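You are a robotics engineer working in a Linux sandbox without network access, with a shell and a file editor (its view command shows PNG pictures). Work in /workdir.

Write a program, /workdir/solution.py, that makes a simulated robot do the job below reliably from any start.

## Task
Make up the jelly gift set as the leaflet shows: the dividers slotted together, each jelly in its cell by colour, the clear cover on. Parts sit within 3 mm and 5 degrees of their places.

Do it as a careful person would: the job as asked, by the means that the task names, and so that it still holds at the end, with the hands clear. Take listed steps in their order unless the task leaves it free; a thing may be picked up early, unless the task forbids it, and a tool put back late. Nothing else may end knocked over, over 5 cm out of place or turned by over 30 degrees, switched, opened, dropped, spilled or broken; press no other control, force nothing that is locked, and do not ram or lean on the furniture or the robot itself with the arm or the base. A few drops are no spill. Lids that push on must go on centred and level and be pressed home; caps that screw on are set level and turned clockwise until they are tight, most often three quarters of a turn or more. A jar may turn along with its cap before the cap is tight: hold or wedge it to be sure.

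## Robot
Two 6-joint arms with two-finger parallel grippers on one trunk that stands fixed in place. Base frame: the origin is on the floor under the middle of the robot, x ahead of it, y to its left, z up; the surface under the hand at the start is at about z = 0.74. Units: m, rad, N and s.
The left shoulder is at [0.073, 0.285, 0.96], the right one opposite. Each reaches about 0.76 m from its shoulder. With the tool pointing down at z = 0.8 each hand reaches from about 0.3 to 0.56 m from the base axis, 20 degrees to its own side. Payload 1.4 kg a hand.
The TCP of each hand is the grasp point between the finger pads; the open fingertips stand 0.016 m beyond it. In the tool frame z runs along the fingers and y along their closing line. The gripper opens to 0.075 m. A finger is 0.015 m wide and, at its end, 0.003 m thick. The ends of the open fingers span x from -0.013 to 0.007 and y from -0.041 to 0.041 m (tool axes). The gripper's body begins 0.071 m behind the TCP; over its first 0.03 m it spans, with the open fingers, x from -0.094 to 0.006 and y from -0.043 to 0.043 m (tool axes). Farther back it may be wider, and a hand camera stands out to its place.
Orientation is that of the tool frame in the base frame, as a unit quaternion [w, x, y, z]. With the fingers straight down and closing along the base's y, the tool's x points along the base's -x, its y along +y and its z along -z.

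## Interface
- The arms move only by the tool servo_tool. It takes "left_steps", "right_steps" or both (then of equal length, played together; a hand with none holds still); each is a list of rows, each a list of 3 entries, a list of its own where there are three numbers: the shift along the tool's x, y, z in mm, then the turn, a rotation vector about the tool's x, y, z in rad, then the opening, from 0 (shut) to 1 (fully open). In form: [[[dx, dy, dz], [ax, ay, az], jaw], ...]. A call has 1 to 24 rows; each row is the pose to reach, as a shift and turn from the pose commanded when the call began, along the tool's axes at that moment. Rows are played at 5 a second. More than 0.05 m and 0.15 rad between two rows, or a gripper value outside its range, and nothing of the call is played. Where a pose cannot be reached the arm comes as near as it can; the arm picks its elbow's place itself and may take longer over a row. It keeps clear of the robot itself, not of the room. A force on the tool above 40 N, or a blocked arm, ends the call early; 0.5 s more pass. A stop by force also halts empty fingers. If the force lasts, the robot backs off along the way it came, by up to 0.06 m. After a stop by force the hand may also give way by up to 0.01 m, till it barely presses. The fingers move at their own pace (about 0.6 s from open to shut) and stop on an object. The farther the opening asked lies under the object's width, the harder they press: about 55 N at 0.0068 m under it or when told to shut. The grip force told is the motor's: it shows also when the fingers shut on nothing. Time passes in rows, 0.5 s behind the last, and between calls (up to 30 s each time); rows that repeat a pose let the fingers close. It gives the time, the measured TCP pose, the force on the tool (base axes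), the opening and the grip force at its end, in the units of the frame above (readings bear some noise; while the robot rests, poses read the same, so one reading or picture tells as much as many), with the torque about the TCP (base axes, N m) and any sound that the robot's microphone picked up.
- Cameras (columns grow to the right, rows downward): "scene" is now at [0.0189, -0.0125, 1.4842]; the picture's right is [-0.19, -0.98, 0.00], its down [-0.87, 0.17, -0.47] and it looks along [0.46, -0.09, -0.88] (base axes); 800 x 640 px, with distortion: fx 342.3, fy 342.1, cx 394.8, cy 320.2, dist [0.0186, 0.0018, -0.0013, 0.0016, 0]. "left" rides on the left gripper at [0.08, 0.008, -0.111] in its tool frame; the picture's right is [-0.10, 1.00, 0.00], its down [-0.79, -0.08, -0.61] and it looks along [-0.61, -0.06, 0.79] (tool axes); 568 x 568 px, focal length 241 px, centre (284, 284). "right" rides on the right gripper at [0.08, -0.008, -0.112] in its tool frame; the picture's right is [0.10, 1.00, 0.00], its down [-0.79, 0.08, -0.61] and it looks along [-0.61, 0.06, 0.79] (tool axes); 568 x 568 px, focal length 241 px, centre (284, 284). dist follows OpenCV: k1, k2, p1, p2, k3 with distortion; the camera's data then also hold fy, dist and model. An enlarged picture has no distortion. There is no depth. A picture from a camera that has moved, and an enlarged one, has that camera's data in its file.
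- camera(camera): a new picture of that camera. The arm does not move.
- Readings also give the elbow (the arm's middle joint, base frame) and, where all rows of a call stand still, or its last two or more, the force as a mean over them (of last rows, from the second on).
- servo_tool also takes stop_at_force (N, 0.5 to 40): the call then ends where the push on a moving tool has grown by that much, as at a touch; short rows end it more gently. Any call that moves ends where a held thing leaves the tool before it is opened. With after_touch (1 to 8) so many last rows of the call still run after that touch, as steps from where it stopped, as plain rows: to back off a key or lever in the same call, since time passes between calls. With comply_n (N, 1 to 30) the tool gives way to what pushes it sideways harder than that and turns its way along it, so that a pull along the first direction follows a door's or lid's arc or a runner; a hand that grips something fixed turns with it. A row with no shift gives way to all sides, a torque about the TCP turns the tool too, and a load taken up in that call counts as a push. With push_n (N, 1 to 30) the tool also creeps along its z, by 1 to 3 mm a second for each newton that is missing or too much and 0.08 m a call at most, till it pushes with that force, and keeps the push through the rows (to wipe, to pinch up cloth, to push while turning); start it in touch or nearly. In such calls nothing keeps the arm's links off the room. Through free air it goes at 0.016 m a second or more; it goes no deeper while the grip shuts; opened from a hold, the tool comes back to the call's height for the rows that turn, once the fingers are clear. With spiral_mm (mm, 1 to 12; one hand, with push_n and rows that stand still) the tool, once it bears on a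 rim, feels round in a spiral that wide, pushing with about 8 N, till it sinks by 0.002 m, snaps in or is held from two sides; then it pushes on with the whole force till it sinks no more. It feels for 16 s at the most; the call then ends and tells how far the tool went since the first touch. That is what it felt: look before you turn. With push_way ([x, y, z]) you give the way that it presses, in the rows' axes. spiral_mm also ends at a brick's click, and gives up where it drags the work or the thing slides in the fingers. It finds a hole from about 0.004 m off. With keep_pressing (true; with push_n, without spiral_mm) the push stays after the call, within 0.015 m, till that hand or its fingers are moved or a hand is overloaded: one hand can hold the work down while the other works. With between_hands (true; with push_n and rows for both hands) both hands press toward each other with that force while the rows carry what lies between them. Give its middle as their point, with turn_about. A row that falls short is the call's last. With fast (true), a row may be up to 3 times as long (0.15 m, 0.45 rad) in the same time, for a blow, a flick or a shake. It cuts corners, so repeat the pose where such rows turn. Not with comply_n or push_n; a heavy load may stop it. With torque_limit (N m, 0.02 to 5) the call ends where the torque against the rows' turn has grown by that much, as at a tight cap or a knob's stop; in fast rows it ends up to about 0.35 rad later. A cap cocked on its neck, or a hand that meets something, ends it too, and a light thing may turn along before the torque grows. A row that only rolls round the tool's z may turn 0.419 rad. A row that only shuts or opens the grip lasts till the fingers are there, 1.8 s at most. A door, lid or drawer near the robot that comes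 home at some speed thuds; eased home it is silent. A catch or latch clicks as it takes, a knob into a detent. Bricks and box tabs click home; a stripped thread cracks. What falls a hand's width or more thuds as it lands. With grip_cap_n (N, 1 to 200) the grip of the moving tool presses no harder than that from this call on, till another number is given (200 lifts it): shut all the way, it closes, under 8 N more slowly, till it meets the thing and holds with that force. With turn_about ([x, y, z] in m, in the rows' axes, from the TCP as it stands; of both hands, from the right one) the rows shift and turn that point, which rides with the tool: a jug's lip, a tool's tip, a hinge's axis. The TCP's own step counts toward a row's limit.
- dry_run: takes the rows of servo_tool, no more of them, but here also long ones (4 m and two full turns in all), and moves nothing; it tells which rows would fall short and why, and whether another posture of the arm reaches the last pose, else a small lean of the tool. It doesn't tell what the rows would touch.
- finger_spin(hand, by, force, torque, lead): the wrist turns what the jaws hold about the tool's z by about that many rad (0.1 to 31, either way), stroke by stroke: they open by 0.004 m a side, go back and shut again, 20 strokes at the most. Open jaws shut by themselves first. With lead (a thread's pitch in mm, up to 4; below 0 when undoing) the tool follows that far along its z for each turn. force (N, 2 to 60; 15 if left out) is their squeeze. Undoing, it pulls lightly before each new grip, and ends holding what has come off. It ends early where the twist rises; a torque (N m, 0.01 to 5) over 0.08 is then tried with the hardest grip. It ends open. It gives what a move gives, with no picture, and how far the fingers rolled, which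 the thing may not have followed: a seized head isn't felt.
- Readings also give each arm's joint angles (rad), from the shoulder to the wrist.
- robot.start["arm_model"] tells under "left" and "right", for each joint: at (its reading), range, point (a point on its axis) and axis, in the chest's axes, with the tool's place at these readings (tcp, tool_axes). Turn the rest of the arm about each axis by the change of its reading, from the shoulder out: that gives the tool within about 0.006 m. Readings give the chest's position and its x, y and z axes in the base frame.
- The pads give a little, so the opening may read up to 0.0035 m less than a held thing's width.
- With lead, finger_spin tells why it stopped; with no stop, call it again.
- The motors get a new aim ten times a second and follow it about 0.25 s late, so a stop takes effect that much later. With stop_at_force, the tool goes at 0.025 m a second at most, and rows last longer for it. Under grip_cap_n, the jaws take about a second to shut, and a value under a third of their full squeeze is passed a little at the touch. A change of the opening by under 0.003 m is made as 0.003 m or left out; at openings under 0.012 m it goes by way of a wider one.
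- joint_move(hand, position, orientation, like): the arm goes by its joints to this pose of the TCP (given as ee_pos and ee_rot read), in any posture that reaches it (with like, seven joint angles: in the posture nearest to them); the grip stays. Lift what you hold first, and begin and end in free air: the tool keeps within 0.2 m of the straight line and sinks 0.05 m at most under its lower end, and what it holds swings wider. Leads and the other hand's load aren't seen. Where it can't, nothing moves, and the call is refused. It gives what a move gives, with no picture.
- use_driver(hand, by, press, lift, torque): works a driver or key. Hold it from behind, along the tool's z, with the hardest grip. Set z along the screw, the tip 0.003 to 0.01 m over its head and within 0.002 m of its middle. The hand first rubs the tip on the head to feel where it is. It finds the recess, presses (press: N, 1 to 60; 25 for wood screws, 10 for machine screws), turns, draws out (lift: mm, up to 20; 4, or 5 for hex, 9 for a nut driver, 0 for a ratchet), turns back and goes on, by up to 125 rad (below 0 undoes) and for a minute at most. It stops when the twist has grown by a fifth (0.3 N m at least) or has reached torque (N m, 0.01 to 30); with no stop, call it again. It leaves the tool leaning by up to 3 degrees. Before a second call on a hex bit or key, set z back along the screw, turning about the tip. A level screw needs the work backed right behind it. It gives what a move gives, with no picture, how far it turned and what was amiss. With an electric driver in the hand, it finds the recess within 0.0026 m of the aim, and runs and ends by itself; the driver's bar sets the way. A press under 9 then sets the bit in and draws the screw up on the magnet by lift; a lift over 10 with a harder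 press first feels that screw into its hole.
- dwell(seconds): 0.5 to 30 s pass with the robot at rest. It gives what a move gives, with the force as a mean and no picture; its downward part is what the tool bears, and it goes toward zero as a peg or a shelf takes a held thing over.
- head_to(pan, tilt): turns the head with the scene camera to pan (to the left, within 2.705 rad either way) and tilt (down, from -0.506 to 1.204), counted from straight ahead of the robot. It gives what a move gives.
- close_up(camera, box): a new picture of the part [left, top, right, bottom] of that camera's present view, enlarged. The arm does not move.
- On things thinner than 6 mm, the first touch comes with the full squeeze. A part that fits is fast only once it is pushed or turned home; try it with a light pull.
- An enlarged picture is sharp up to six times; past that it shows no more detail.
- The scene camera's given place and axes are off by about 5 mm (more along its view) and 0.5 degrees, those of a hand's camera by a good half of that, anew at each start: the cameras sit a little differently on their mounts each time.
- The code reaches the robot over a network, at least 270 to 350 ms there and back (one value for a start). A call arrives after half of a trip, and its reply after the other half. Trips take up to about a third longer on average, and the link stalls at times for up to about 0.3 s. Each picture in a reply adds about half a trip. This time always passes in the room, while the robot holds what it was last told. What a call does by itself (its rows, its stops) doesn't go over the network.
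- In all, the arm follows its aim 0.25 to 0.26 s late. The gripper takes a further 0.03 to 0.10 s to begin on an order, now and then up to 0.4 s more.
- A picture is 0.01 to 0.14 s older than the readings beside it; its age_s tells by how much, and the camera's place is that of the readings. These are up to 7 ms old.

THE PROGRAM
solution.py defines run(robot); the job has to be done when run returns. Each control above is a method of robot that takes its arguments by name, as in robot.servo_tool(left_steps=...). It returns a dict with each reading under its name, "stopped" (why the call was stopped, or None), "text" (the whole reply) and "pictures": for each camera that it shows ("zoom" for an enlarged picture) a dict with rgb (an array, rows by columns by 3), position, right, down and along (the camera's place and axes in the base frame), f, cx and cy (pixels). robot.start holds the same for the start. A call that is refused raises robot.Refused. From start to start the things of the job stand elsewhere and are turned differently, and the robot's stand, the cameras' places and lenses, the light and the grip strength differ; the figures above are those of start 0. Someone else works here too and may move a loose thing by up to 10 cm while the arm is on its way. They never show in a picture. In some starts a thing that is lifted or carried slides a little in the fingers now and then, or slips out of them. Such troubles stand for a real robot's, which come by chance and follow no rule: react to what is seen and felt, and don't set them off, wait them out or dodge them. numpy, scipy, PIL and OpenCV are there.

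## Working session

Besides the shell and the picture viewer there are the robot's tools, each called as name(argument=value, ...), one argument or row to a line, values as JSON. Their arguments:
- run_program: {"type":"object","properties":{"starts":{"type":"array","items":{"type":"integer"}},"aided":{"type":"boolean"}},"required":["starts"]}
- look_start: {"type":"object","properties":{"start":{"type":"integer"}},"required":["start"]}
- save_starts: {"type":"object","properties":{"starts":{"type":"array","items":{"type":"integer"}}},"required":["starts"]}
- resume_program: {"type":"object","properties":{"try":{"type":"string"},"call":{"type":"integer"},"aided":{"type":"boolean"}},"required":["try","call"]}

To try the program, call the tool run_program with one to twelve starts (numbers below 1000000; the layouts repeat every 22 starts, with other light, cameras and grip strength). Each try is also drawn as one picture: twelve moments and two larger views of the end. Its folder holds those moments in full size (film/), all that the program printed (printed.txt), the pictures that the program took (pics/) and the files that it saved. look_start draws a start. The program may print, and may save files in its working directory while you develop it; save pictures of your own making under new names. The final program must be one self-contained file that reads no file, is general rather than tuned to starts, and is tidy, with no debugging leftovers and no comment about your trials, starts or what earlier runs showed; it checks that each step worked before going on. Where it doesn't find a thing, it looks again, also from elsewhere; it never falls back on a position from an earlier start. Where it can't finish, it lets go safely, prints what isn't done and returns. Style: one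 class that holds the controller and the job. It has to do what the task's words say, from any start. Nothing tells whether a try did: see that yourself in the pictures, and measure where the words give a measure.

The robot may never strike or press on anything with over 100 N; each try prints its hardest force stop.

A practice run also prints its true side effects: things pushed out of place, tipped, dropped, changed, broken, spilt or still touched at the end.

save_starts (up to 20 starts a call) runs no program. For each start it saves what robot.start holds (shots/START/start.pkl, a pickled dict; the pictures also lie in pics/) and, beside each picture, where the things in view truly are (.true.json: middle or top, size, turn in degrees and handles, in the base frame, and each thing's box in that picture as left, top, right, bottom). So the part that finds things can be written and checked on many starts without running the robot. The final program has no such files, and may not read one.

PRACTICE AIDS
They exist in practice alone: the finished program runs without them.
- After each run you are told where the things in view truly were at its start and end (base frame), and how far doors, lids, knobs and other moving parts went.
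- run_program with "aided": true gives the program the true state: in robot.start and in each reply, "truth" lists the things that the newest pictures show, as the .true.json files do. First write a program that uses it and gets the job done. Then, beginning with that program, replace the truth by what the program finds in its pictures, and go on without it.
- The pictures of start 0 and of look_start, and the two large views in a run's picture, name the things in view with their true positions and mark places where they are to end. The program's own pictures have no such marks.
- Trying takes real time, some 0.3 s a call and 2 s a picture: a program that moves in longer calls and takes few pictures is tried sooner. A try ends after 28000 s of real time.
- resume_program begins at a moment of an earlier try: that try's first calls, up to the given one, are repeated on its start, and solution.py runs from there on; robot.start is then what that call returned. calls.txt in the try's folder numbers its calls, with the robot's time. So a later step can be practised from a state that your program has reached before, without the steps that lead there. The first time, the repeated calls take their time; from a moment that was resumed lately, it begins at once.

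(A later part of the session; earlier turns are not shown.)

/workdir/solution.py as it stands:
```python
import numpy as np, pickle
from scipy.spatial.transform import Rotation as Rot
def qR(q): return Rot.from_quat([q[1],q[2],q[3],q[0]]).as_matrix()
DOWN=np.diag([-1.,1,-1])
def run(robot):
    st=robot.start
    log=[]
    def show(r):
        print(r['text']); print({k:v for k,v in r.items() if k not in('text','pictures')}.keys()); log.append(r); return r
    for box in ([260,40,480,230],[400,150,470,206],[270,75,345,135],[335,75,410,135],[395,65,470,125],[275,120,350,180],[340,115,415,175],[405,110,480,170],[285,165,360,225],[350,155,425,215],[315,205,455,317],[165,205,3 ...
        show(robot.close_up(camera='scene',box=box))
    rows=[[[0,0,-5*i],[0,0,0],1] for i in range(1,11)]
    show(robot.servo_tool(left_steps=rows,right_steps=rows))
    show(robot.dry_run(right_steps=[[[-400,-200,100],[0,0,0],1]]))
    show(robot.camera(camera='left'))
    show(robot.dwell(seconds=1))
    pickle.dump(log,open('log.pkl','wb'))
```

```bash
cd /workdir; ls runs/004_start9 runs/004_start9/pics; cat runs/004_start9/calls.txt | cut -c1-200; head -50 runs/004_start9/printed.txt; cat runs/004_start9/pics/001*.json
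```

```text
runs/004_start9:
calls.txt
film
film.png
log.pkl
pics
printed.txt
solution.py

runs/004_start9/pics:
000_left.json
000_left.png
000_right.json
000_right.png
000_scene.json
000_scene.png
001_zoom.json
001_zoom.png
002_zoom.json
002_zoom.png
003_zoom.json
003_zoom.png
004_zoom.json
004_zoom.png
005_zoom.json
005_zoom.png
006_zoom.json
006_zoom.png
007_zoom.json
007_zoom.png
008_zoom.json
008_zoom.png
009_zoom.json
009_zoom.png
010_zoom.json
010_zoom.png
012_zoom.json
012_zoom.png
013_zoom.json
013_zoom.png
014_zoom.json
014_zoom.png
015_zoom.json
015_zoom.png
016_zoom.json
016_zoom.png
020_left.json
020_left.png
1 0.2 s close_up
2 0.8 s close_up
3 1.4 s close_up
4 1.9 s close_up
5 2.4 s close_up
6 3.0 s close_up
7 3.5 s close_up
8 4.0 s close_up
9 4.6 s close_up
10 5.1 s close_up
11 5.7 s close_up
12 6.2 s close_up
13 6.7 s close_up
14 7.2 s close_up
15 7.7 s close_up
16 10.8 s servo_tool
17 11.2 s dry_run
18 11.5 s camera
19 13.5 s dwell
3.42 times; it has an f, cx and cy of its own
dict_keys(['stopped', '3.42 times; it has an f, cx and cy of its own', 'truth'])
11.45 times; it has an f, cx and cy of its own
dict_keys(['stopped', '11.45 times; it has an f, cx and cy of its own', 'truth'])
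10.71 times; it has an f, cx and cy of its own
dict_keys(['stopped', '10.71 times; it has an f, cx and cy of its own', 'truth'])
10.71 times; it has an f, cx and cy of its own
dict_keys(['stopped', '10.71 times; it has an f, cx and cy of its own', 'truth'])
10.73 times; it has an f, cx and cy of its own
dict_keys(['stopped', '10.73 times; it has an f, cx and cy of its own', 'truth'])
10.70 times; it has an f, cx and cy of its own
dict_keys(['stopped', '10.70 times; it has an f, cx and cy of its own', 'truth'])
10.70 times; it has an f, cx and cy of its own
dict_keys(['stopped', '10.70 times; it has an f, cx and cy of its own', 'truth'])
10.70 times; it has an f, cx and cy of its own
dict_keys(['stopped', '10.70 times; it has an f, cx and cy of its own', 'truth'])
10.68 times; it has an f, cx and cy of its own
dict_keys(['stopped', '10.68 times; it has an f, cx and cy of its own', 'truth'])
10.68 times; it has an f, cx and cy of its own
dict_keys(['stopped', '10.68 times; it has an f, cx and cy of its own', 'truth'])
5.72 times; it has an f, cx and cy of its own
dict_keys(['stopped', '5.72 times; it has an f, cx and cy of its own', 'truth'])
5.72 times; it has an f, cx and cy of its own
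dict_keys(['stopped', '5.72 times; it has an f, cx and cy of its own', 'truth'])
6.66 times; it has an f, cx and cy of its own
dict_keys(['stopped', '6.66 times; it has an f, cx and cy of its own', 'truth'])
6.66 times; it has an f, cx and cy of its own
dict_keys(['stopped', '6.66 times; it has an f, cx and cy of its own', 'truth'])
3.57 times; it has an f, cx and cy of its own
dict_keys(['stopped', '3.57 times; it has an f, cx and cy of its own', 'truth'])
time: 10.8
left_ee_pos: [0.3053, 0.3798, 1.0078]
left_ee_rot: [-0.001, -0.002, 1.0, 0.003]
left_contact_force: [-1.6, -0.4, -1.2]
left_torque: [0.02, -0.06, 0.0]
left_width: 0.075
left_grip_force: 0.0
left_joint angles: [-0.265, 0.112, 0.0, 1.599, 1.431, 1.578, -0.262]
left_elbow: [0.108, 0.313, 1.2219]
right_ee_pos: [0.3515, -0.3782, 1.0093]
right_ee_rot: [0.002, -0.001, 1.0, 0.001]
right_contact_force: [-2.6, 0.4, -1.6]
right_torque: [-0.02, -0.03, -0.01]
right_width: 0.075
right_grip_force: 0.1
right_joint angles: [-0.23, 0.284, 0.0, 1.382, 1.473, 1.569, -0.232]
right_elbow: [0.152, -0.3209, 1.213]
left joints allow a turn about the tool's z of: [1.745, -2.443]
right joints allow a turn about the tool's z of: [2.443, -1.92]
chest position: [0.0001, -0.0001, 0.96]
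{"position": [0.0193, -0.0124, 1.4846], "right": [-0.1862, -0.9825, 0.0], "down": [-0.8644, 0.1638, -0.4753], "along": [0.467, -0.0885, -0.8798], "f": 1398.9, "cx": 484.8, "cy": 947.0, "age_s": 0.026}
```

View /workdir/runs/004_start9/film.png

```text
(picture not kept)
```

View /workdir/runs/004_start9/pics/001_zoom.png

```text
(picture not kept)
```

```bash
cd /workdir; python3 -c "
from PIL import Image
import numpy as np
p='runs/004_start9/pics/%03d_zoom.png'
ims=[np.array(Image.open(p%i).resize((600,480))) for i in (3,4,5,6,7,8,9,10,2)]
Image.fromarray(np.vstack([np.hstack(ims[i:i+3]) for i in (0,3,6)])).save('v/a.png')
ims=[np.array(Image.open(p%i)) for i in (12,13,14,15)]
print([i.shape for i in ims])
Image.fromarray(np.vstack([np.hstack(ims[i:i+2]) for i in (0,2)])).save('v/b.png')
"
```

```text
[(640, 800, 3), (640, 800, 3), (640, 800, 3), (640, 800, 3)]
```

View /workdir/v/a.png

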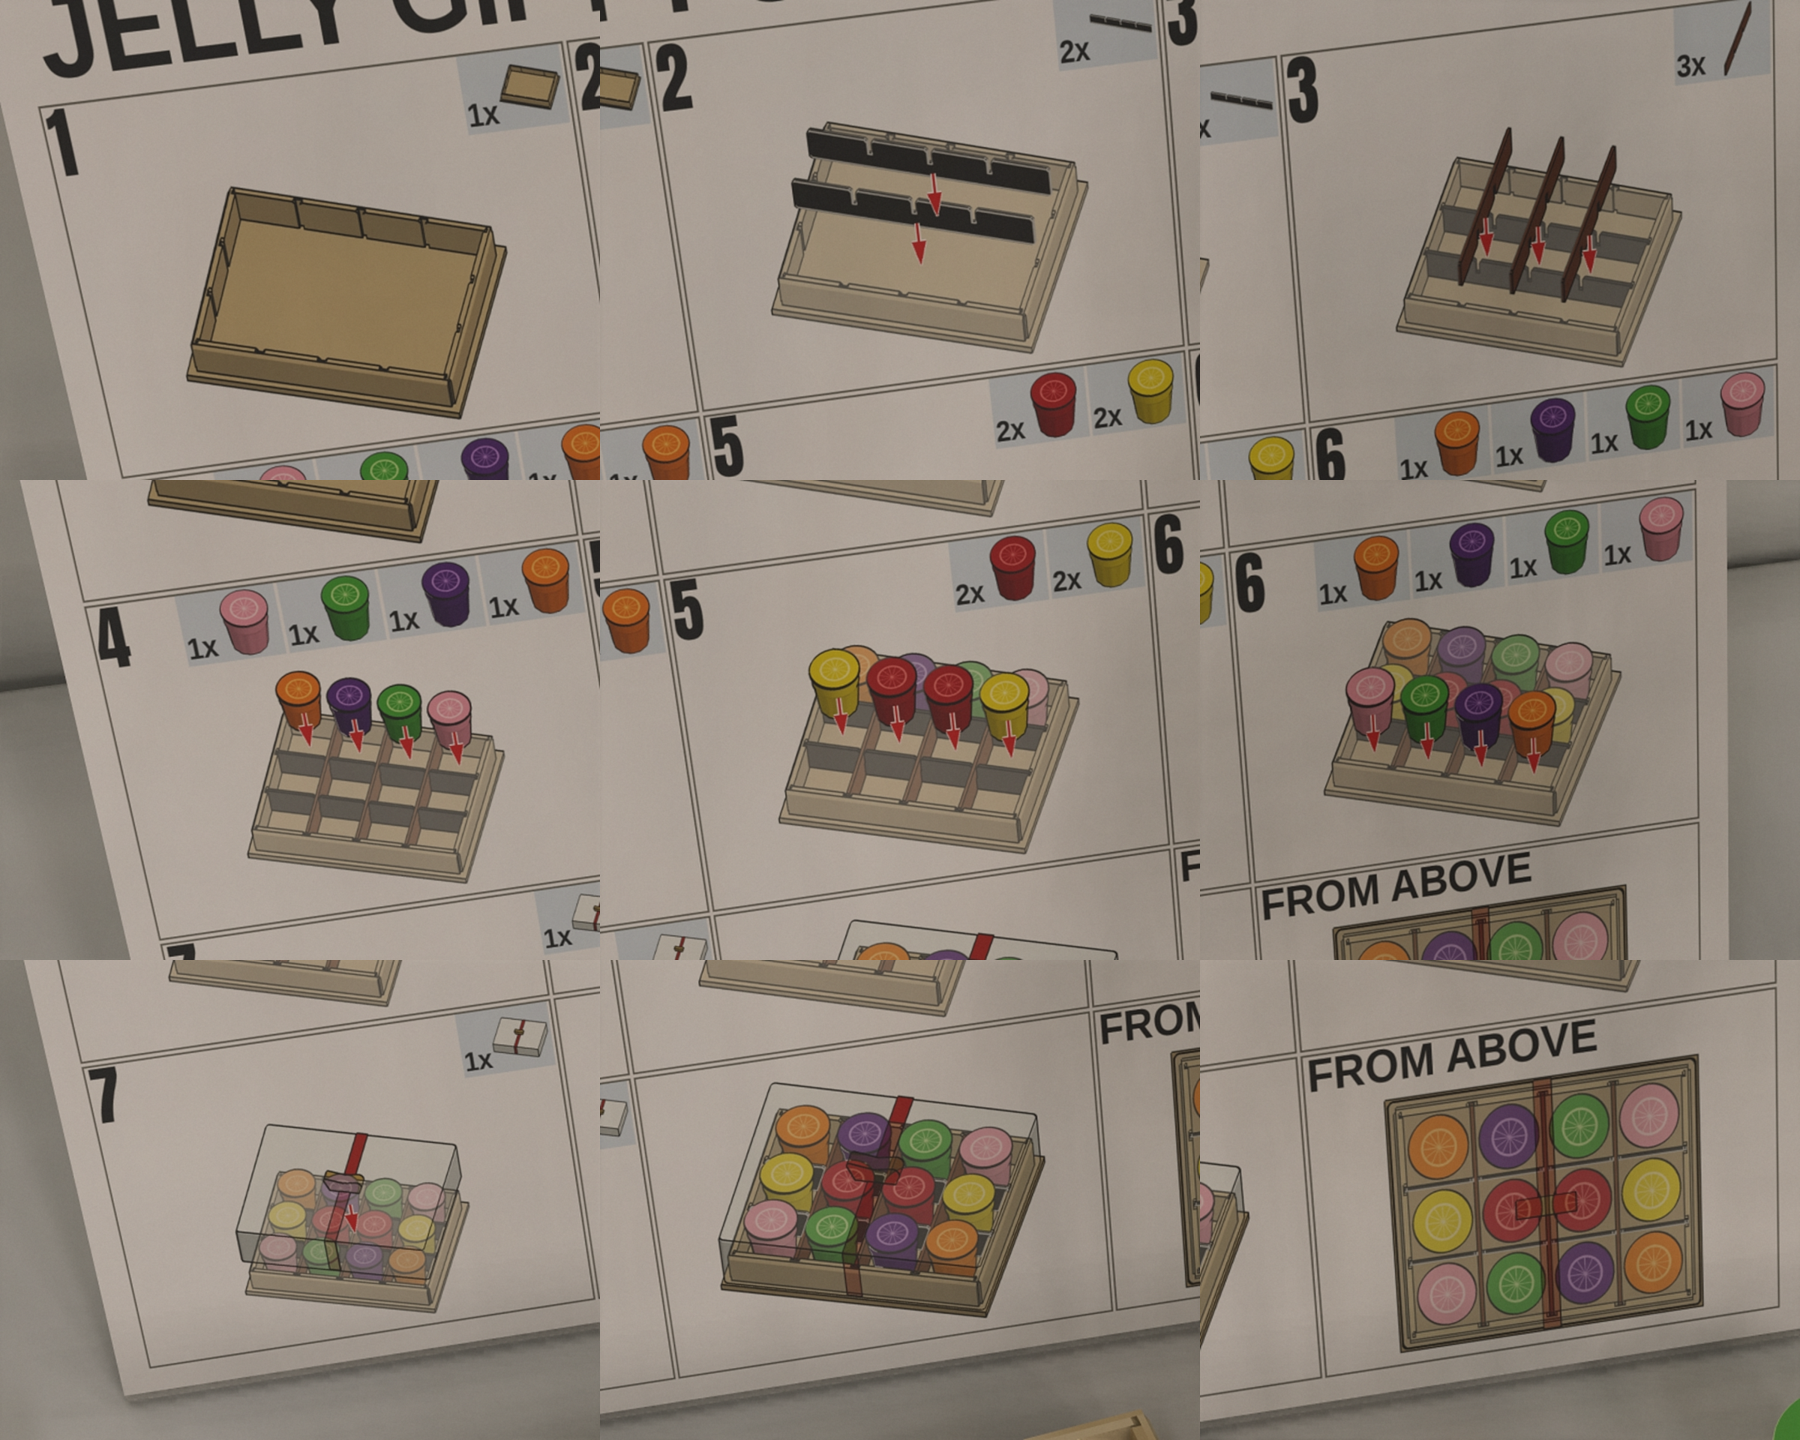

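View /workdir/v/b.png

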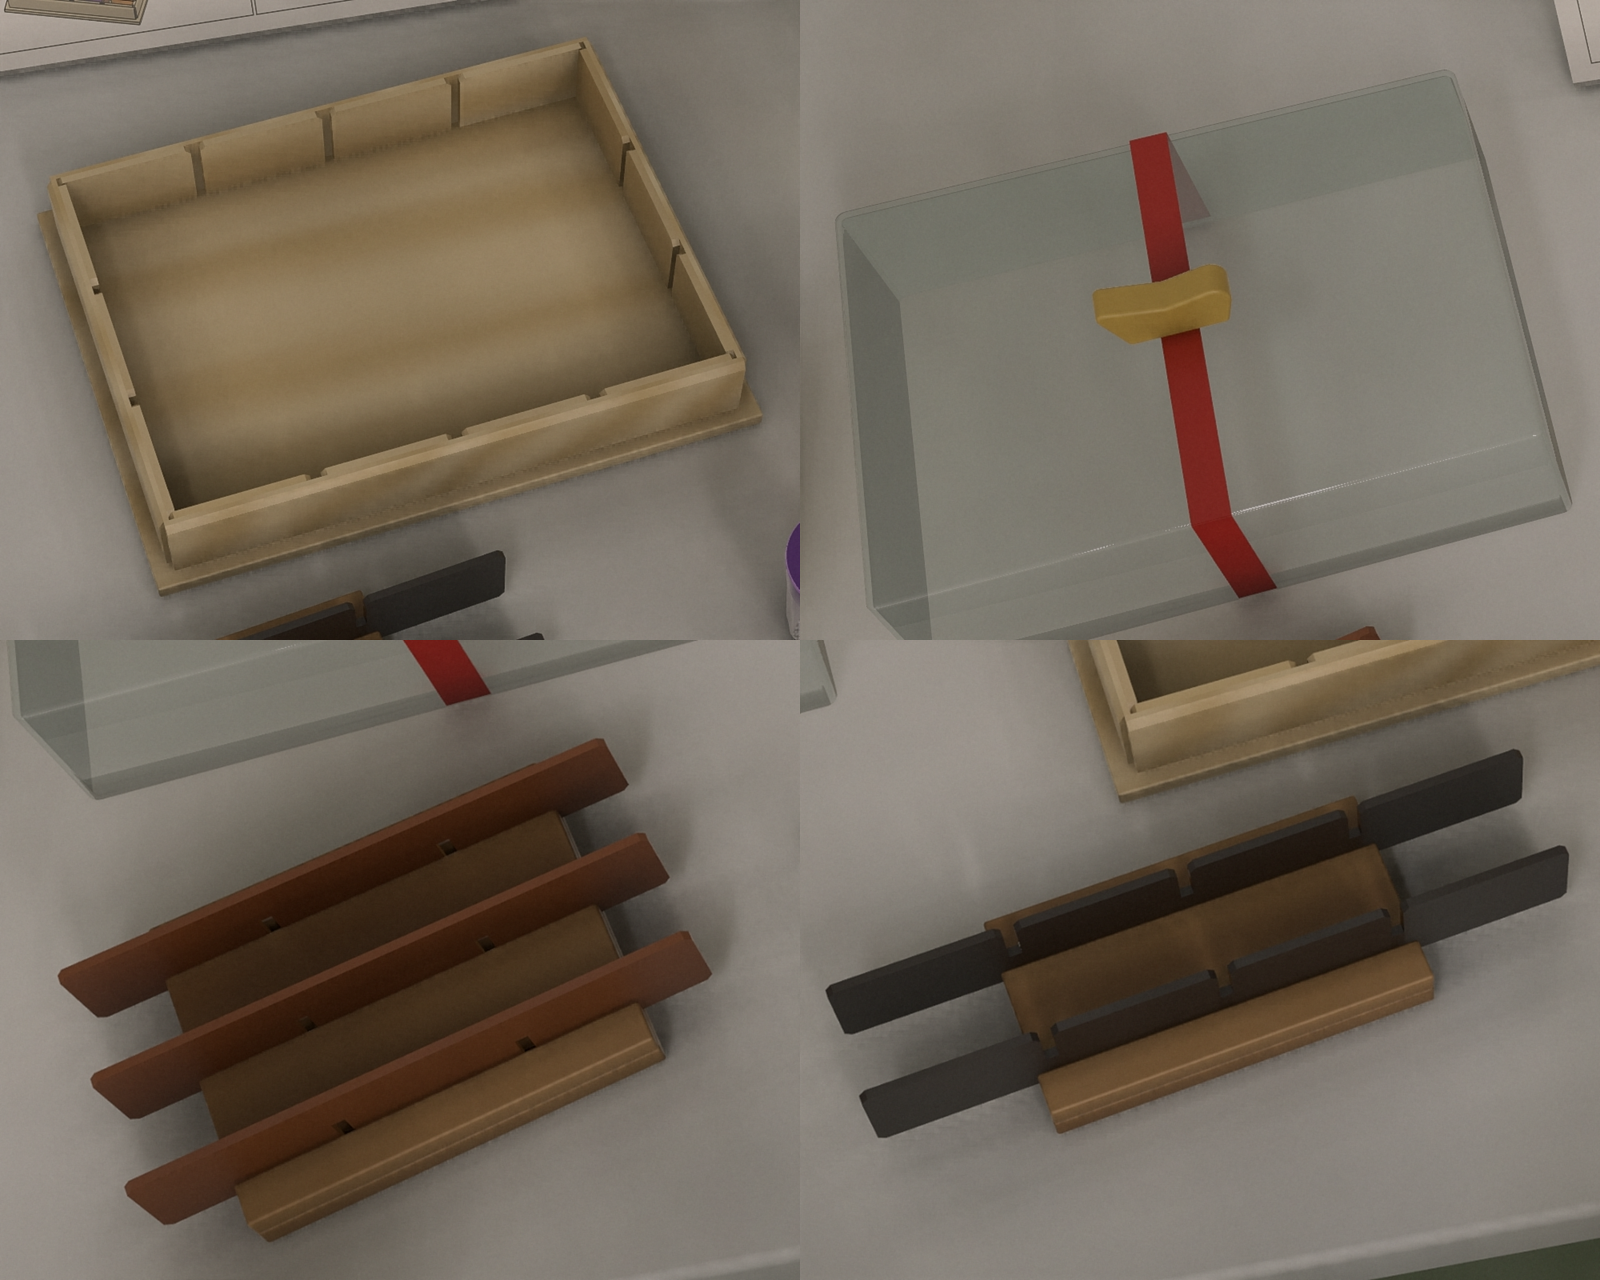

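```bash
cd /workdir; mkdir -p dev; cat > dev/k0.py <<'EOF'
import pickle, numpy as np
from scipy.spatial.transform import Rotation as Rot
np.set_printoptions(precision=4,suppress=True,linewidth=160)
def qR(q): return Rot.from_quat([q[1],q[2],q[3],q[0]]).as_matrix()
def fk(m,q,full=False):
    T=np.eye(4); out=[]
    for a,p,w,x in zip(m['at'],m['point'],m['axis'],q):
        w=np.array(w);p=np.array(p)
        out.append((T[:3,:3]@p+T[:3,3],T[:3,:3]@w))
        if not w.any(): continue
        R=Rot.from_rotvec(w/np.linalg.norm(w)*(x-a)).as_matrix()
        S=np.eye(4);S[:3,:3]=R;S[:3,3]=p-R@p;T=T@S
    E=np.eye(4);E[:3,:3]=np.array(m['tool_axes']).T;E[:3,3]=m['tcp']
    return (T@E,out) if full else T@E
S=[pickle.load(open(f'shots/{i}/start.pkl','rb')) for i in range(24)]
for h in ('left','right'):
    for i in (0,5,9,13):
        m=S[i]['arm_model'][h]
        T,o=fk(m,[0,0,0,np.pi/2,np.pi/2,np.pi/2,0],True)
        print(h,i,T[:3].round(4).tolist()); print(np.array([np.r_[a,b] for a,b in o])) if i in(0,9) else 0
    m=S[0]['arm_model'][h]
    e=[fk(m,s[h+'_joint angles'])[:3,3]+[0,0,.96]-s[h+'_ee_pos'] for s in S]
    print(np.abs(e).max(0))
for s in S[:12]:
  for h in ('left','right'):
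    p=s['pictures'][h];R=qR(s[h+'_ee_rot'])
    print(h,R.T@(p['position']-s[h+'_ee_pos']),R.T@p['right'],R.T@p['along'],p['f'],p['cx'],p['cy'],p['rgb'].shape,p.get('dist'))
  p=s['pictures']['scene'];print('scene',p['f'],p['fy'],p['cx'],p['cy'],p['dist'])
EOF
python3 dev/k0.py
```

```text
left 0 [[-1.0, 0.0, 0.0001, 0.2811], [0.0, 1.0, -0.0, 0.3], [-0.0001, -0.0, -1.0, 0.0837]]
[[ 0.06    0.3    -0.0409  0.      0.     -1.    ]
 [ 0.08    0.3     0.      0.0001  1.      0.    ]
 [ 0.08    0.3     0.      0.      0.      0.    ]
 [ 0.08    0.3     0.264   0.0001  1.      0.    ]
 [ 0.325   0.2999  0.3239  0.0001  1.      0.    ]
 [ 0.3645  0.3     0.25    1.     -0.0001  0.    ]
 [ 0.3251  0.3     0.2146 -0.0001  0.      1.    ]]
left 5 [[-1.0, 0.0001, 0.0002, 0.281], [0.0001, 1.0, -0.0, 0.2999], [-0.0003, -0.0, -1.0, 0.0838]]
left 9 [[-1.0, 0.0001, -0.0, 0.281], [-0.0, 1.0, -0.0001, 0.3], [-0.0001, -0.0, -1.0, 0.0837]]
[[ 0.06    0.3    -0.0409  0.      0.     -1.    ]
 [ 0.08    0.2999 -0.     -0.      1.      0.    ]
 [ 0.08    0.2999 -0.      0.      0.      0.    ]
 [ 0.08    0.3     0.264  -0.      1.      0.    ]
 [ 0.325   0.3     0.324  -0.      1.      0.    ]
 [ 0.3645  0.3     0.25    1.      0.      0.0001]
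 [ 0.325   0.3     0.2147  0.      0.0001  1.    ]]
left 13 [[-1.0, 0.0001, 0.0001, 0.2811], [0.0001, 1.0, 0.0, 0.3], [-0.0001, 0.0, -1.0, 0.0837]]
[0.0005 0.0005 0.0007]
right 0 [[-1.0, 0.0001, -0.0001, 0.281], [0.0001, 1.0, 0.0, -0.3], [0.0001, 0.0, -1.0, 0.0837]]
[[ 0.06   -0.3    -0.0409  0.      0.      1.    ]
 [ 0.08   -0.3     0.     -0.      1.      0.    ]
 [ 0.08   -0.3     0.      0.      0.      0.    ]
 [ 0.08   -0.2999  0.264  -0.      1.     -0.    ]
 [ 0.325  -0.3     0.324  -0.      1.     -0.    ]
 [ 0.3645 -0.3     0.2499 -1.     -0.      0.0001]
 [ 0.325  -0.3     0.2147 -0.0001  0.     -1.    ]]
right 5 [[-1.0, 0.0, -0.0, 0.2811], [0.0, 1.0, 0.0, -0.2999], [0.0, 0.0, -1.0, 0.0837]]
right 9 [[-1.0, 0.0001, -0.0, 0.281], [0.0001, 1.0, 0.0, -0.3], [0.0, 0.0, -1.0, 0.0837]]
[[ 0.06   -0.3    -0.0409  0.      0.      1.    ]
 [ 0.08   -0.2999 -0.      0.0001  1.      0.    ]
 [ 0.08   -0.2999 -0.      0.      0.      0.    ]
 [ 0.08   -0.2999  0.264   0.0001  1.      0.    ]
 [ 0.325  -0.3     0.324   0.0001  1.      0.    ]
 [ 0.3645 -0.3     0.25   -1.      0.0001 -0.    ]
 [ 0.3251 -0.3001  0.2147 -0.      0.     -1.    ]]
right 13 [[-1.0, 0.0, 0.0002, 0.281], [0.0, 1.0, 0.0, -0.3], [-0.0001, 0.0, -1.0, 0.0838]]
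[0.0005 0.0006 0.0004]
left [ 0.0798  0.0083 -0.1113] [-0.0968  0.9953 -0.0006] [-0.6092 -0.0588  0.7909] 240.6 284.0 284.0 (568, 568, 3) None
right [ 0.0797 -0.0075 -0.1122] [ 0.0977  0.9952 -0.0007] [-0.6084  0.0603  0.7913] 240.6 284.0 284.0 (568, 568, 3) None
scene 342.3 342.1 394.8 320.2 [ 0.0186  0.0018 -0.0013  0.0016  0.    ]
left [ 0.0802  0.0076 -0.1113] [-0.0969  0.9953 -0.0006] [-0.6084 -0.0588  0.7914] 240.6 284.0 284.0 (568, 568, 3) None
right [ 0.0809 -0.0081 -0.112 ] [0.096  0.9954 0.0002] [-0.6092  0.0585  0.7908] 240.6 284.0 284.0 (568, 568, 3) None
scene 331.4 331.2 394.8 320.2 [ 0.0186  0.0018 -0.0013  0.0016  0.    ]
left [ 0.0806  0.008  -0.1111] [-0.0961  0.9953 -0.0004] [-0.608  -0.0583  0.7918] 240.6 284.0 284.0 (568, 568, 3) None
right [ 0.0799 -0.0074 -0.1123] [0.0974 0.9953 0.0021] [-0.6078  0.0578  0.7921] 240.6 284.0 284.0 (568, 568, 3) None
scene 348.2 348.0 394.8 320.2 [ 0.0186  0.0018 -0.0013  0.0016  0.    ]
left [ 0.0801  0.008  -0.1116] [-0.0964  0.9954  0.0013] [-0.6098 -0.0601  0.7903] 240.6 284.0 284.0 (568, 568, 3) None
right [ 0.0803 -0.0076 -0.1119] [0.0975 0.9952 0.0016] [-0.6099  0.0586  0.7903] 240.6 284.0 284.0 (568, 568, 3) None
scene 307.3 307.2 394.8 320.2 [ 0.0186  0.0018 -0.0013  0.0016  0.    ]
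left [ 0.0803  0.008  -0.111 ] [-0.098   0.9951 -0.0013] [-0.6086 -0.0589  0.7913] 240.6 284.0 284.0 (568, 568, 3) None
right [ 0.0801 -0.007  -0.1119] [ 0.0965  0.9954 -0.0002] [-0.6094  0.0593  0.7906] 240.6 284.0 284.0 (568, 568, 3) None
scene 387.5 387.3 394.8 320.2 [ 0.0186  0.0018 -0.0013  0.0016  0.    ]
left [ 0.08    0.0084 -0.111 ] [-0.0963  0.9954 -0.0005] [-0.6083 -0.0586  0.7916] 240.6 284.0 284.0 (568, 568, 3) None
right [ 0.0794 -0.0072 -0.1122] [ 0.0977  0.9952 -0.0006] [-0.608   0.0601  0.7918] 240.6 284.0 284.0 (568, 568, 3) None
scene 372.8 372.6 394.8 320.2 [ 0.0186  0.0018 -0.0013  0.0016  0.    ]
left [ 0.0797  0.0084 -0.1111] [-0.0975  0.9953 -0.0004] [-0.609  -0.0595  0.7909] 240.6 284.0 284.0 (568, 568, 3) None
right [ 0.0798 -0.0071 -0.1118] [ 0.0964  0.9954 -0.    ] [-0.61    0.0591  0.7902] 240.6 284.0 284.0 (568, 568, 3) None
scene 348.3 348.1 394.8 320.2 [ 0.0186  0.0018 -0.0013  0.0016  0.    ]
left [ 0.0797  0.0085 -0.1114] [-0.0968  0.9953  0.0017] [-0.6077 -0.0605  0.7919] 240.6 284.0 284.0 (568, 568, 3) None
right [ 0.0796 -0.0072 -0.1124] [0.0957 0.9954 0.0007] [-0.6076  0.0578  0.7922] 240.6 284.0 284.0 (568, 568, 3) None
scene 415.0 414.8 394.8 320.2 [ 0.0186  0.0018 -0.0013  0.0016  0.    ]
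left [ 0.0795  0.008  -0.1112] [-0.0962  0.9954  0.001 ] [-0.6092 -0.0596  0.7907] 240.6 284.0 284.0 (568, 568, 3) None
right [ 0.0794 -0.0084 -0.1125] [0.0979 0.9952 0.0013] [-0.6097  0.0588  0.7904] 240.6 284.0 284.0 (568, 568, 3) None
scene 399.1 398.9 394.8 320.2 [ 0.0186  0.0018 -0.0013  0.0016  0.    ]
left [ 0.0798  0.0081 -0.1112] [-0.0966  0.9953  0.0011] [-0.6088 -0.0599  0.7911] 240.6 284.0 284.0 (568, 568, 3) None
right [ 0.0796 -0.0074 -0.1122] [0.097  0.9953 0.0006] [-0.6079  0.0588  0.7918] 240.6 284.0 284.0 (568, 568, 3) None
scene 409.4 409.2 394.8 320.2 [ 0.0186  0.0018 -0.0013  0.0016  0.    ]
left [ 0.08    0.0082 -0.1113] [-0.0984  0.9951  0.0015] [-0.609  -0.0615  0.7908] 240.6 284.0 284.0 (568, 568, 3) None
right [ 0.0796 -0.0074 -0.112 ] [0.0964 0.9953 0.0022] [-0.6088  0.0572  0.7912] 240.6 284.0 284.0 (568, 568, 3) None
scene 296.5 296.4 394.8 320.2 [ 0.0186  0.0018 -0.0013  0.0016  0.    ]
left [ 0.0796  0.0074 -0.1114] [-0.0965  0.9953  0.0003] [-0.6083 -0.0591  0.7915] 240.6 284.0 284.0 (568, 568, 3) None
right [ 0.0799 -0.0081 -0.112 ] [0.097  0.9952 0.0009] [-0.6087  0.0586  0.7912] 240.6 284.0 284.0 (568, 568, 3) None
scene 348.3 348.1 394.8 320.2 [ 0.0186  0.0018 -0.0013  0.0016  0.    ]
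```

```bash
cd /workdir; cat > dev/base.py <<'EOF'
import numpy as np, pickle, time
import cv2
from scipy.spatial.transform import Rotation as Rot
SIDE={'left':1.0,'right':-1.0}
QLO=np.array([-2.58,-1.535,0.30,-1.535,0.035,-2.059]);QHI=np.array([3.01,2.059,3.054,1.535,3.106,2.059])
def rot(v): return cv2.Rodrigues(np.asarray(v,float))[0]
def rvec(R): return Rot.from_matrix(R).as_rotvec()
def pose(R=np.eye(3),p=(0,0,0)):
    T=np.eye(4);T[:3,:3]=R;T[:3,3]=p;return T
def inv(T): return pose(T[:3,:3].T,-T[:3,:3].T@T[:3,3])
def qR(q): return Rot.from_quat([q[1],q[2],q[3],q[0]]).as_matrix()
DOWN=np.diag([-1.,1,-1])
def tool(p,az=0.,tilt=0.):
    return pose(rot([0,0,az])@rot([0,-tilt,0])@DOWN,p)
FORE=np.hypot(.245,.06);FA=np.arctan2(.06,.245)
def fk(h,q,frames=False):
    m=-SIDE[h]
    T=pose(rot([0,0,m*q[0]]),[.06,.3*SIDE[h],.96]);F=[T]
    T=T@pose(rot([0,q[1],0]),[.02,0,0]);F.append(T)
    T=T@pose(rot([0,q[2]-np.pi/2,0]),[0,0,.264]);F.append(T)
    T=T@pose(rot([0,q[3]-np.pi/2,0]),[.245,0,.06]);F.append(T)
    T=T@pose(rot([-m*(q[4]-np.pi/2),0,0]),[0,0,-.074]);F.append(T)
    T=T@pose(rot([0,0,-m*q[5]]));F.append(T)
    T=T@pose(DOWN,[-.044,0,-.1663])
    return (T,F) if frames else T
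def ik(h,T):
    m=-SIDE[h]
    C=T[:3,3]+T[:3,:3]@[-.044,0,-.1663]-[.06,.3*SIDE[h],.96]
    a=np.arctan2(C[1],C[0]);R=rot([0,0,-a])@T[:3,:3];z=R[:,2]
    tilt=np.arctan2(z[0],-z[2]);yaw=np.arcsin(np.clip(z[1],-1,1))
    wx=np.hypot(C[0],C[1])-.02-.074*np.sin(tilt);wz=C[2]+.074*np.cos(tilt)
    d=np.hypot(wx,wz);c=(d*d-.264**2-FORE**2)/(2*.264*FORE)
    if abs(c)>1: return None
    b=np.arccos(c)
    q2=np.arctan2(wx,wz)-np.arctan2(FORE*np.sin(b),.264+FORE*c);q3=b+FA
    M=(rot([0,-tilt,0])@rot([yaw,0,0])).T@R@DOWN
    q=np.array([m*a,q2,q3,np.pi-tilt-q2-q3,np.pi/2-m*yaw,-m*np.arctan2(M[1,0],M[0,0])])
    return q if (q>=QLO).all() and (q<=QHI).all() else None
class Base:
    def __init__(s,robot):
        s.r=robot;s.last=dict(robot.start);s.log=[];s.jaw={h:min(1,robot.start[h+'_width']/.075) for h in SIDE}
    def call(s,name,**kw):
        r=getattr(s.r,name)(**kw)
        s.last.update({k:v for k,v in r.items() if k not in('pictures',)})
        s.log.append((name,kw,{k:v for k,v in r.items() if k!='pictures'},{c:{k:v for k,v in p.items() if k!='rgb'} for c,p in r.get('pictures',{}).items()},dict(q={h:s.q(h) for h in SIDE})))
        if r.get('stopped'): print('STOP',name,r['stopped'])
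        return r
    def q(s,h): return np.delete(np.array(s.last[h+'_joint angles']),2)
    def T(s,h): return pose(qR(s.last[h+'_ee_rot']),s.last[h+'_ee_pos'])
    def rows(s,h,Ts,jaw=None):
        I=inv(s.T(h));jaw=s.jaw[h] if jaw is None else jaw;s.jaw[h]=jaw
        return [[((I@T)[:3,3]*1000).tolist(),rvec((I@T)[:3,:3]).tolist(),jaw] for T in Ts]
    def play(s,h,Ts,jaw=None,**kw):
        for i in range(0,len(Ts),24):
            r=s.call('servo_tool',**{h+'_steps':s.rows(h,Ts[i:i+24],jaw)},**kw)
            if r['stopped']: break
        return r
    def line(s,A,B,step=.03,turn=.12):
        w=rvec(A[:3,:3].T@B[:3,:3]);n=int(max(1,np.ceil(max(np.linalg.norm(B[:3,3]-A[:3,3])/step,np.linalg.norm(w)/turn))))
        return [pose(A[:3,:3]@rot(w*k/n),A[:3,3]+(B[:3,3]-A[:3,3])*k/n) for k in range(1,n+1)]
    def go(s,h,T,jaw=None,step=.03,hold=0,**kw):
        return s.play(h,s.line(s.T(h),T,step)+[T]*hold,jaw,**kw)
    def goq(s,h,T,jaw=None,hold=0):
        q0=s.q(h);q1=ik(h,T);n=1
        while True:
            Ts=[fk(h,q0+(q1-q0)*k/n) for k in range(n+1)]
            if all(np.linalg.norm(a[:3,3]-b[:3,3])<.04 and np.linalg.norm(rvec(a[:3,:3].T@b[:3,:3]))<.13 for a,b in zip(Ts,Ts[1:])): break
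            n+=1
        return s.play(h,Ts[1:]+[T]*hold,jaw)
    def pic(s,cam,name=None,box=None):
        r=s.call('camera',camera=cam) if box is None else s.call('close_up',camera=cam,box=[int(b) for b in box])
        p=list(r['pictures'].values())[0]
        if name:
            d=dict(p);d['rgb']=cv2.imencode('.png',p['rgb'])[1];d['last']={k:v for k,v in s.last.items() if k not in('pictures','text','arm_model')};d['cam']=cam
            pickle.dump(d,open(name+'.pk','wb'))
        return p
    def park(s):
        s.goq('left',tool([.25,.45,.98],.65))
        s.goq('right',tool([.16,-.54,.98],-1.1))
    def save(s): pickle.dump(s.log,open('log.pkl','wb'))
def project(p,X):
    d=np.asarray(X)-p['position'];z=d@p['along']
    return np.stack([p['cx']+p['f']*(d@p['right'])/z,p['cy']+p['f']*(d@p['down'])/z],-1)
def boxof(p,X):
    u=project(p,X);return np.r_[u.min(0),u.max(0)]
EOF
cat > dev/t1.py <<'EOF'
exec(open('dev/base.py').read())
np.set_printoptions(precision=4,suppress=True,linewidth=160)
for i in range(0,24,3):
    s=pickle.load(open(f'shots/{i}/start.pkl','rb'))
    for h in SIDE:
        q=np.delete(s[h+'_joint angles'],2);T=fk(h,q)
        print(T[:3,3]-s[h+'_ee_pos'],rvec(T[:3,:3].T@qR(s[h+'_ee_rot'])),np.abs(ik(h,T)-q).max())
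exec(open('dev/k0.py').read().split('S=[')[0].replace('def fk(','def fk0('))
rng=np.random.default_rng(0)
for h in SIDE:
  for k in range(3):
    q=np.array([.2,.4,1.4,.8,1.57,0])+rng.uniform(-.6,.6,6)
    A=fk0(s['arm_model'][h],np.insert(q,2,0));A[2,3]+=.96
    print(np.abs(A-fk(h,q)).max(),np.abs(ik(h,fk(h,q))-q).max())
print(ik('left',tool([.25,.45,.98],.65)),ik('right',tool([.16,-.54,.98],-1.1)))
EOF
python3 dev/t1.py
cat > dev/e1.py <<'EOF'
def run(robot):
    b=Base(robot);b.park()
    p=b.pic('scene','s')
    b.pic('scene','all',boxof(p,[[x,y,.76] for x in(.24,.78) for y in(-.62,.45)]))
    b.pic('scene','l',boxof(p,[[x,y,.76] for x in(.24,.76) for y in(-.15,.45)]))
    b.pic('scene','r',boxof(p,[[x,y,.76] for x in(.24,.78) for y in(-.62,-.05)]))
    b.save()
EOF
cat dev/base.py dev/e1.py > solution.py
```

```text
[-0.0003  0.0002 -0.    ] [0.0008 0.0001 0.    ] 2.220446049250313e-16
[-0.0001 -0.0002  0.0002] [ 0.     -0.0006  0.    ] 4.440892098500626e-16
[0.     0.0003 0.0005] [ 0.0001 -0.0009 -0.    ] 2.220446049250313e-16
[ 0.0001 -0.0003  0.0001] [-0.0005  0.0003  0.    ] 6.661338147750939e-16
[0.0004 0.0001 0.0006] [-0.0019  0.0007  0.002 ] 4.440892098500626e-16
[-0.0001  0.0006 -0.0002] [-0.0005 -0.0002  0.002 ] 8.881784197001252e-16
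[-0.0002 -0.      0.0002] [ 0.0006  0.0008 -0.001 ] 8.881784197001252e-16
[ 0.0002  0.0001 -0.0001] [-0.0006 -0.      0.    ] 3.3306690738754696e-16
[-0.0001  0.0002  0.0002] [ 0.0004  0.0001 -0.001 ] 8.881784197001252e-16
[0.0003 0.0001 0.0001] [0.0006 0.001  0.    ] 6.661338147750939e-16
[-0.0003  0.0003 -0.0006] [ 0.0018 -0.0027  0.002 ] 1.1102230246251565e-15
[0.0005 0.0001 0.0001] [-0.0017  0.0011 -0.    ] 4.440892098500626e-16
[0.0001 0.0003 0.    ] [ 0.0003 -0.0019  0.    ] 4.440892098500626e-16
[ 0.0005  0.0004 -0.0003] [ 0.0001 -0.0009  0.002 ] 3.7470027081099033e-16
[-0.0001  0.0002 -0.0007] [ 0.0005 -0.0013  0.001 ] 2.7755575615628914e-16
[0.     0.0002 0.    ] [-0.    -0.001  0.002] 1.1102230246251565e-15
6.40691822071382e-05 4.440892098500626e-16
7.722431911760808e-05 6.661338147750939e-16
8.308550255478608e-05 2.220446049250313e-16
0.00011156099683011511 5.551115123125783e-16
0.00012155474844854908 1.1102230246251565e-15
0.0001177330726506165 1.3322676295501878e-15
[-0.6655  0.0525  1.7717  1.3174  1.5708 -0.0155] [-1.165   0.1202  1.6979  1.3235  1.5708 -0.065 ]
```

```bash
cd /workdir; cat > dev/e2.py <<'EOF'
def run(robot):
    b=Base(robot);b.park()
    p=b.pic('scene','s')
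    b.pic('scene','l',boxof(p,[[x,y,.76] for x in(.24,.76) for y in(-.15,.45)]))
    b.pic('scene','r',boxof(p,[[x,y,.76] for x in(.24,.78) for y in(-.62,-.05)]))
    rng=np.random.default_rng(1)
    n=0
    while n<36:
        P=[rng.uniform(.33,.6),rng.uniform(-.42,-.05),rng.uniform(.89,.97)]
        a=np.arctan2(P[1]+.3,P[0]-.06)+rng.uniform(-1.6,1.0)
        T=tool(P,a,rng.uniform(-.1,.6))
        if ik('right',T) is None: continue
        b.goq('right',T)
        b.pic('right','R%02d'%n);n+=1
        if n%9==0:
            for k,d in enumerate(([1,0,0],[1,0,0],[-1,0,0],[-1,0,0],[0,1,0],[0,1,0],[0,-1,0],[0,-1,0])):
                b.call('servo_tool',right_steps=[[d,[0,0,0],1]])
                b.pic('right','S%02d_%d'%(n,k))
    b.save()
EOF
cat dev/base.py dev/e2.py > solution.py
```

```text
(no output)
```

run_program(
  starts=[0,9],
)

```text
start 0: the program ran to its end; ended at 178 s after 141 calls; force stops 0; side effects: none; picture: runs/005_start0/film.png
truly, at the start (base frame, m): wooden gift tray middle [0.501, -0.044, 0.757], turned -88.0 degrees; long divider middle [0.313, -0.007, 0.762], turned -106.0 degrees; long divider middle [0.348, -0.017, 0.762], turned -106.0 degrees; short divider middle [0.287, 0.224, 0.762], turned -93.0 degrees; short divider middle [0.323, 0.223, 0.762], turned -93.0 degrees; short divider middle [0.359, 0.221, 0.762], turned -93.0 degrees; orange jelly middle [0.293, -0.324, 0.762], turned -162.0 degrees; purple jelly middle [0.354, -0.224, 0.762], turned -70.0 degrees; green jelly middle [0.572, -0.208, 0.762], turned -87.0 degrees; pink jelly middle [0.337, -0.397, 0.762], turned -96.0 degrees; yellow jelly middle [0.642, -0.363, 0.762], turned -149.0 degrees; red jelly middle [0.65, -0.15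, 0.762], turned -72.0 degrees; red jelly middle [0.454, -0.479, 0.762], turned -89.0 degrees; yellow jelly middle [0.482, -0.409, 0.762], turned -88.0 degrees; pink jelly middle [0.468, -0.26, 0.762], turned -85.0 degrees; green jelly middle [0.355, -0.467, 0.762], turned 99.0 degrees
truly, at the end (base frame, m): wooden gift tray middle [0.501, -0.044, 0.757], turned -88.0 degrees; long divider middle [0.313, -0.007, 0.762], turned -106.0 degrees; long divider middle [0.348, -0.017, 0.762], turned -106.0 degrees; short divider middle [0.287, 0.224, 0.762], turned -93.0 degrees; short divider middle [0.323, 0.223, 0.762], turned -93.0 degrees; short divider middle [0.359, 0.221, 0.762], turned -93.0 degrees; orange jelly middle [0.293, -0.324, 0.762], turned -162.0 degrees; purple jelly middle [0.354, -0.224, 0.762], turned -70.0 degrees; green jelly middle [0.572, -0.208, 0.762], turned -87.0 degrees; pink jelly middle [0.337, -0.397, 0.762], turned -96.0 degrees; yellow jelly middle [0.642, -0.363, 0.762], turned -149.0 degrees; red jelly middle [0.65, -0.15, 0.762], turned -72.0 degrees; red jelly middle [0.454, -0.479, 0.762], turned -89.0 degrees; yellow jelly middle [0.482, -0.409, 0.762], turned -88.0 degrees; pink jelly middle [0.468, -0.26, 0.762], turned -85.0 degrees; green jelly middle [0.355, -0.467, 0.762], turned 99.0 degrees

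start 9: the program ran to its end; ended at 188 s after 141 calls; force stops 0; side effects: none; picture: runs/005_start9/film.png
truly, at the start (base frame, m): wooden gift tray middle [0.565, -0.095, 0.757], turned -82.0 degrees; long divider middle [0.376, -0.012, 0.762], turned -79.0 degrees; long divider middle [0.411, -0.006, 0.762], turned -79.0 degrees; short divider middle [0.361, 0.219, 0.762], turned -73.0 degrees; short divider middle [0.395, 0.229, 0.762], turned -73.0 degrees; short divider middle [0.429, 0.24, 0.762], turned -73.0 degrees; orange jelly middle [0.423, -0.383, 0.762], turned -96.0 degrees; purple jelly middle [0.401, -0.23, 0.762], turned -94.0 degrees; green jelly middle [0.642, -0.327, 0.762], turned -6.0 degrees; pink jelly middle [0.341, -0.416, 0.762], turned -76.0 degrees; yellow jelly middle [0.704, -0.508, 0.762], turned -125.0 degrees; red jelly middle [0.633, -0.412, 0.762], turned 88.0 degrees; red jelly middle [0.488, -0.533, 0.762], turned 22.0 degrees; yellow jelly middle [0.628, -0.477, 0.762], turned -93.0 degrees; pink jelly middle [0.476, -0.29, 0.762], turned -76.0 degrees; green jelly middle [0.4, -0.499, 0.762], turned -110.0 degrees
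truly, at the end (base frame, m): wooden gift tray middle [0.565, -0.095, 0.757], turned -82.0 degrees; long divider middle [0.376, -0.012, 0.762], turned -79.0 degrees; long divider middle [0.411, -0.006, 0.762], turned -79.0 degrees; short divider middle [0.361, 0.219, 0.762], turned -73.0 degrees; short divider middle [0.395, 0.229, 0.762], turned -73.0 degrees; short divider middle [0.429, 0.24, 0.762], turned -73.0 degrees; orange jelly middle [0.423, -0.383, 0.762], turned -96.0 degrees; purple jelly middle [0.401, -0.23, 0.762], turned -94.0 degrees; green jelly middle [0.642, -0.327, 0.762], turned -6.0 degrees; pink jelly middle [0.341, -0.416, 0.762], turned -76.0 degrees; yellow jelly middle [0.704, -0.508, 0.762], turned -125.0 degrees; red jelly middle [0.633, -0.412, 0.762], turned 88.0 degrees; red jelly middle [0.488, -0.533, 0.762], turned 22.0 degrees; yellow jelly middle [0.628, -0.477, 0.762], turned -93.0 degrees; pink jelly middle [0.476, -0.29, 0.762], turned -76.0 degrees; green jelly middle [0.4, -0.499, 0.762], turned -110.0 degrees
```

```bash
cd /workdir; cat > dev/util.py <<'EOF'
import pickle, cv2, numpy as np, json, glob, os
np.set_printoptions(precision=4,suppress=True,linewidth=170)
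def load(f):
    d=pickle.load(open(f,'rb'));d['rgb']=cv2.imdecode(d['rgb'],1);return d
def save(f,im): cv2.imwrite(f,np.ascontiguousarray(im[...,::-1]))
def grid(ims,n,w=None):
    if w: ims=[cv2.resize(i,(w,int(w*ims[0].shape[0]/ims[0].shape[1])),interpolation=cv2.INTER_AREA) for i in ims]
    while len(ims)%n: ims=ims+[ims[0]*0]
    return np.vstack([np.hstack(ims[i:i+n]) for i in range(0,len(ims),n)])
def truth(i): return json.load(open(f'/workdir/shots/{i%22}/pics/000_scene.true.json'))['things']
EOF
python3 -c "
exec(open('dev/util.py').read())
save('v/a.png',grid([load('runs/005_start0/R%02d.pk'%i)['rgb'] for i in range(6)],3))
"; df -h /workdir | tail -1; du -sh runs/005_start0
```

```text
/dev/vda        252G  1.7G   80G   2% /
65M	runs/005_start0
```

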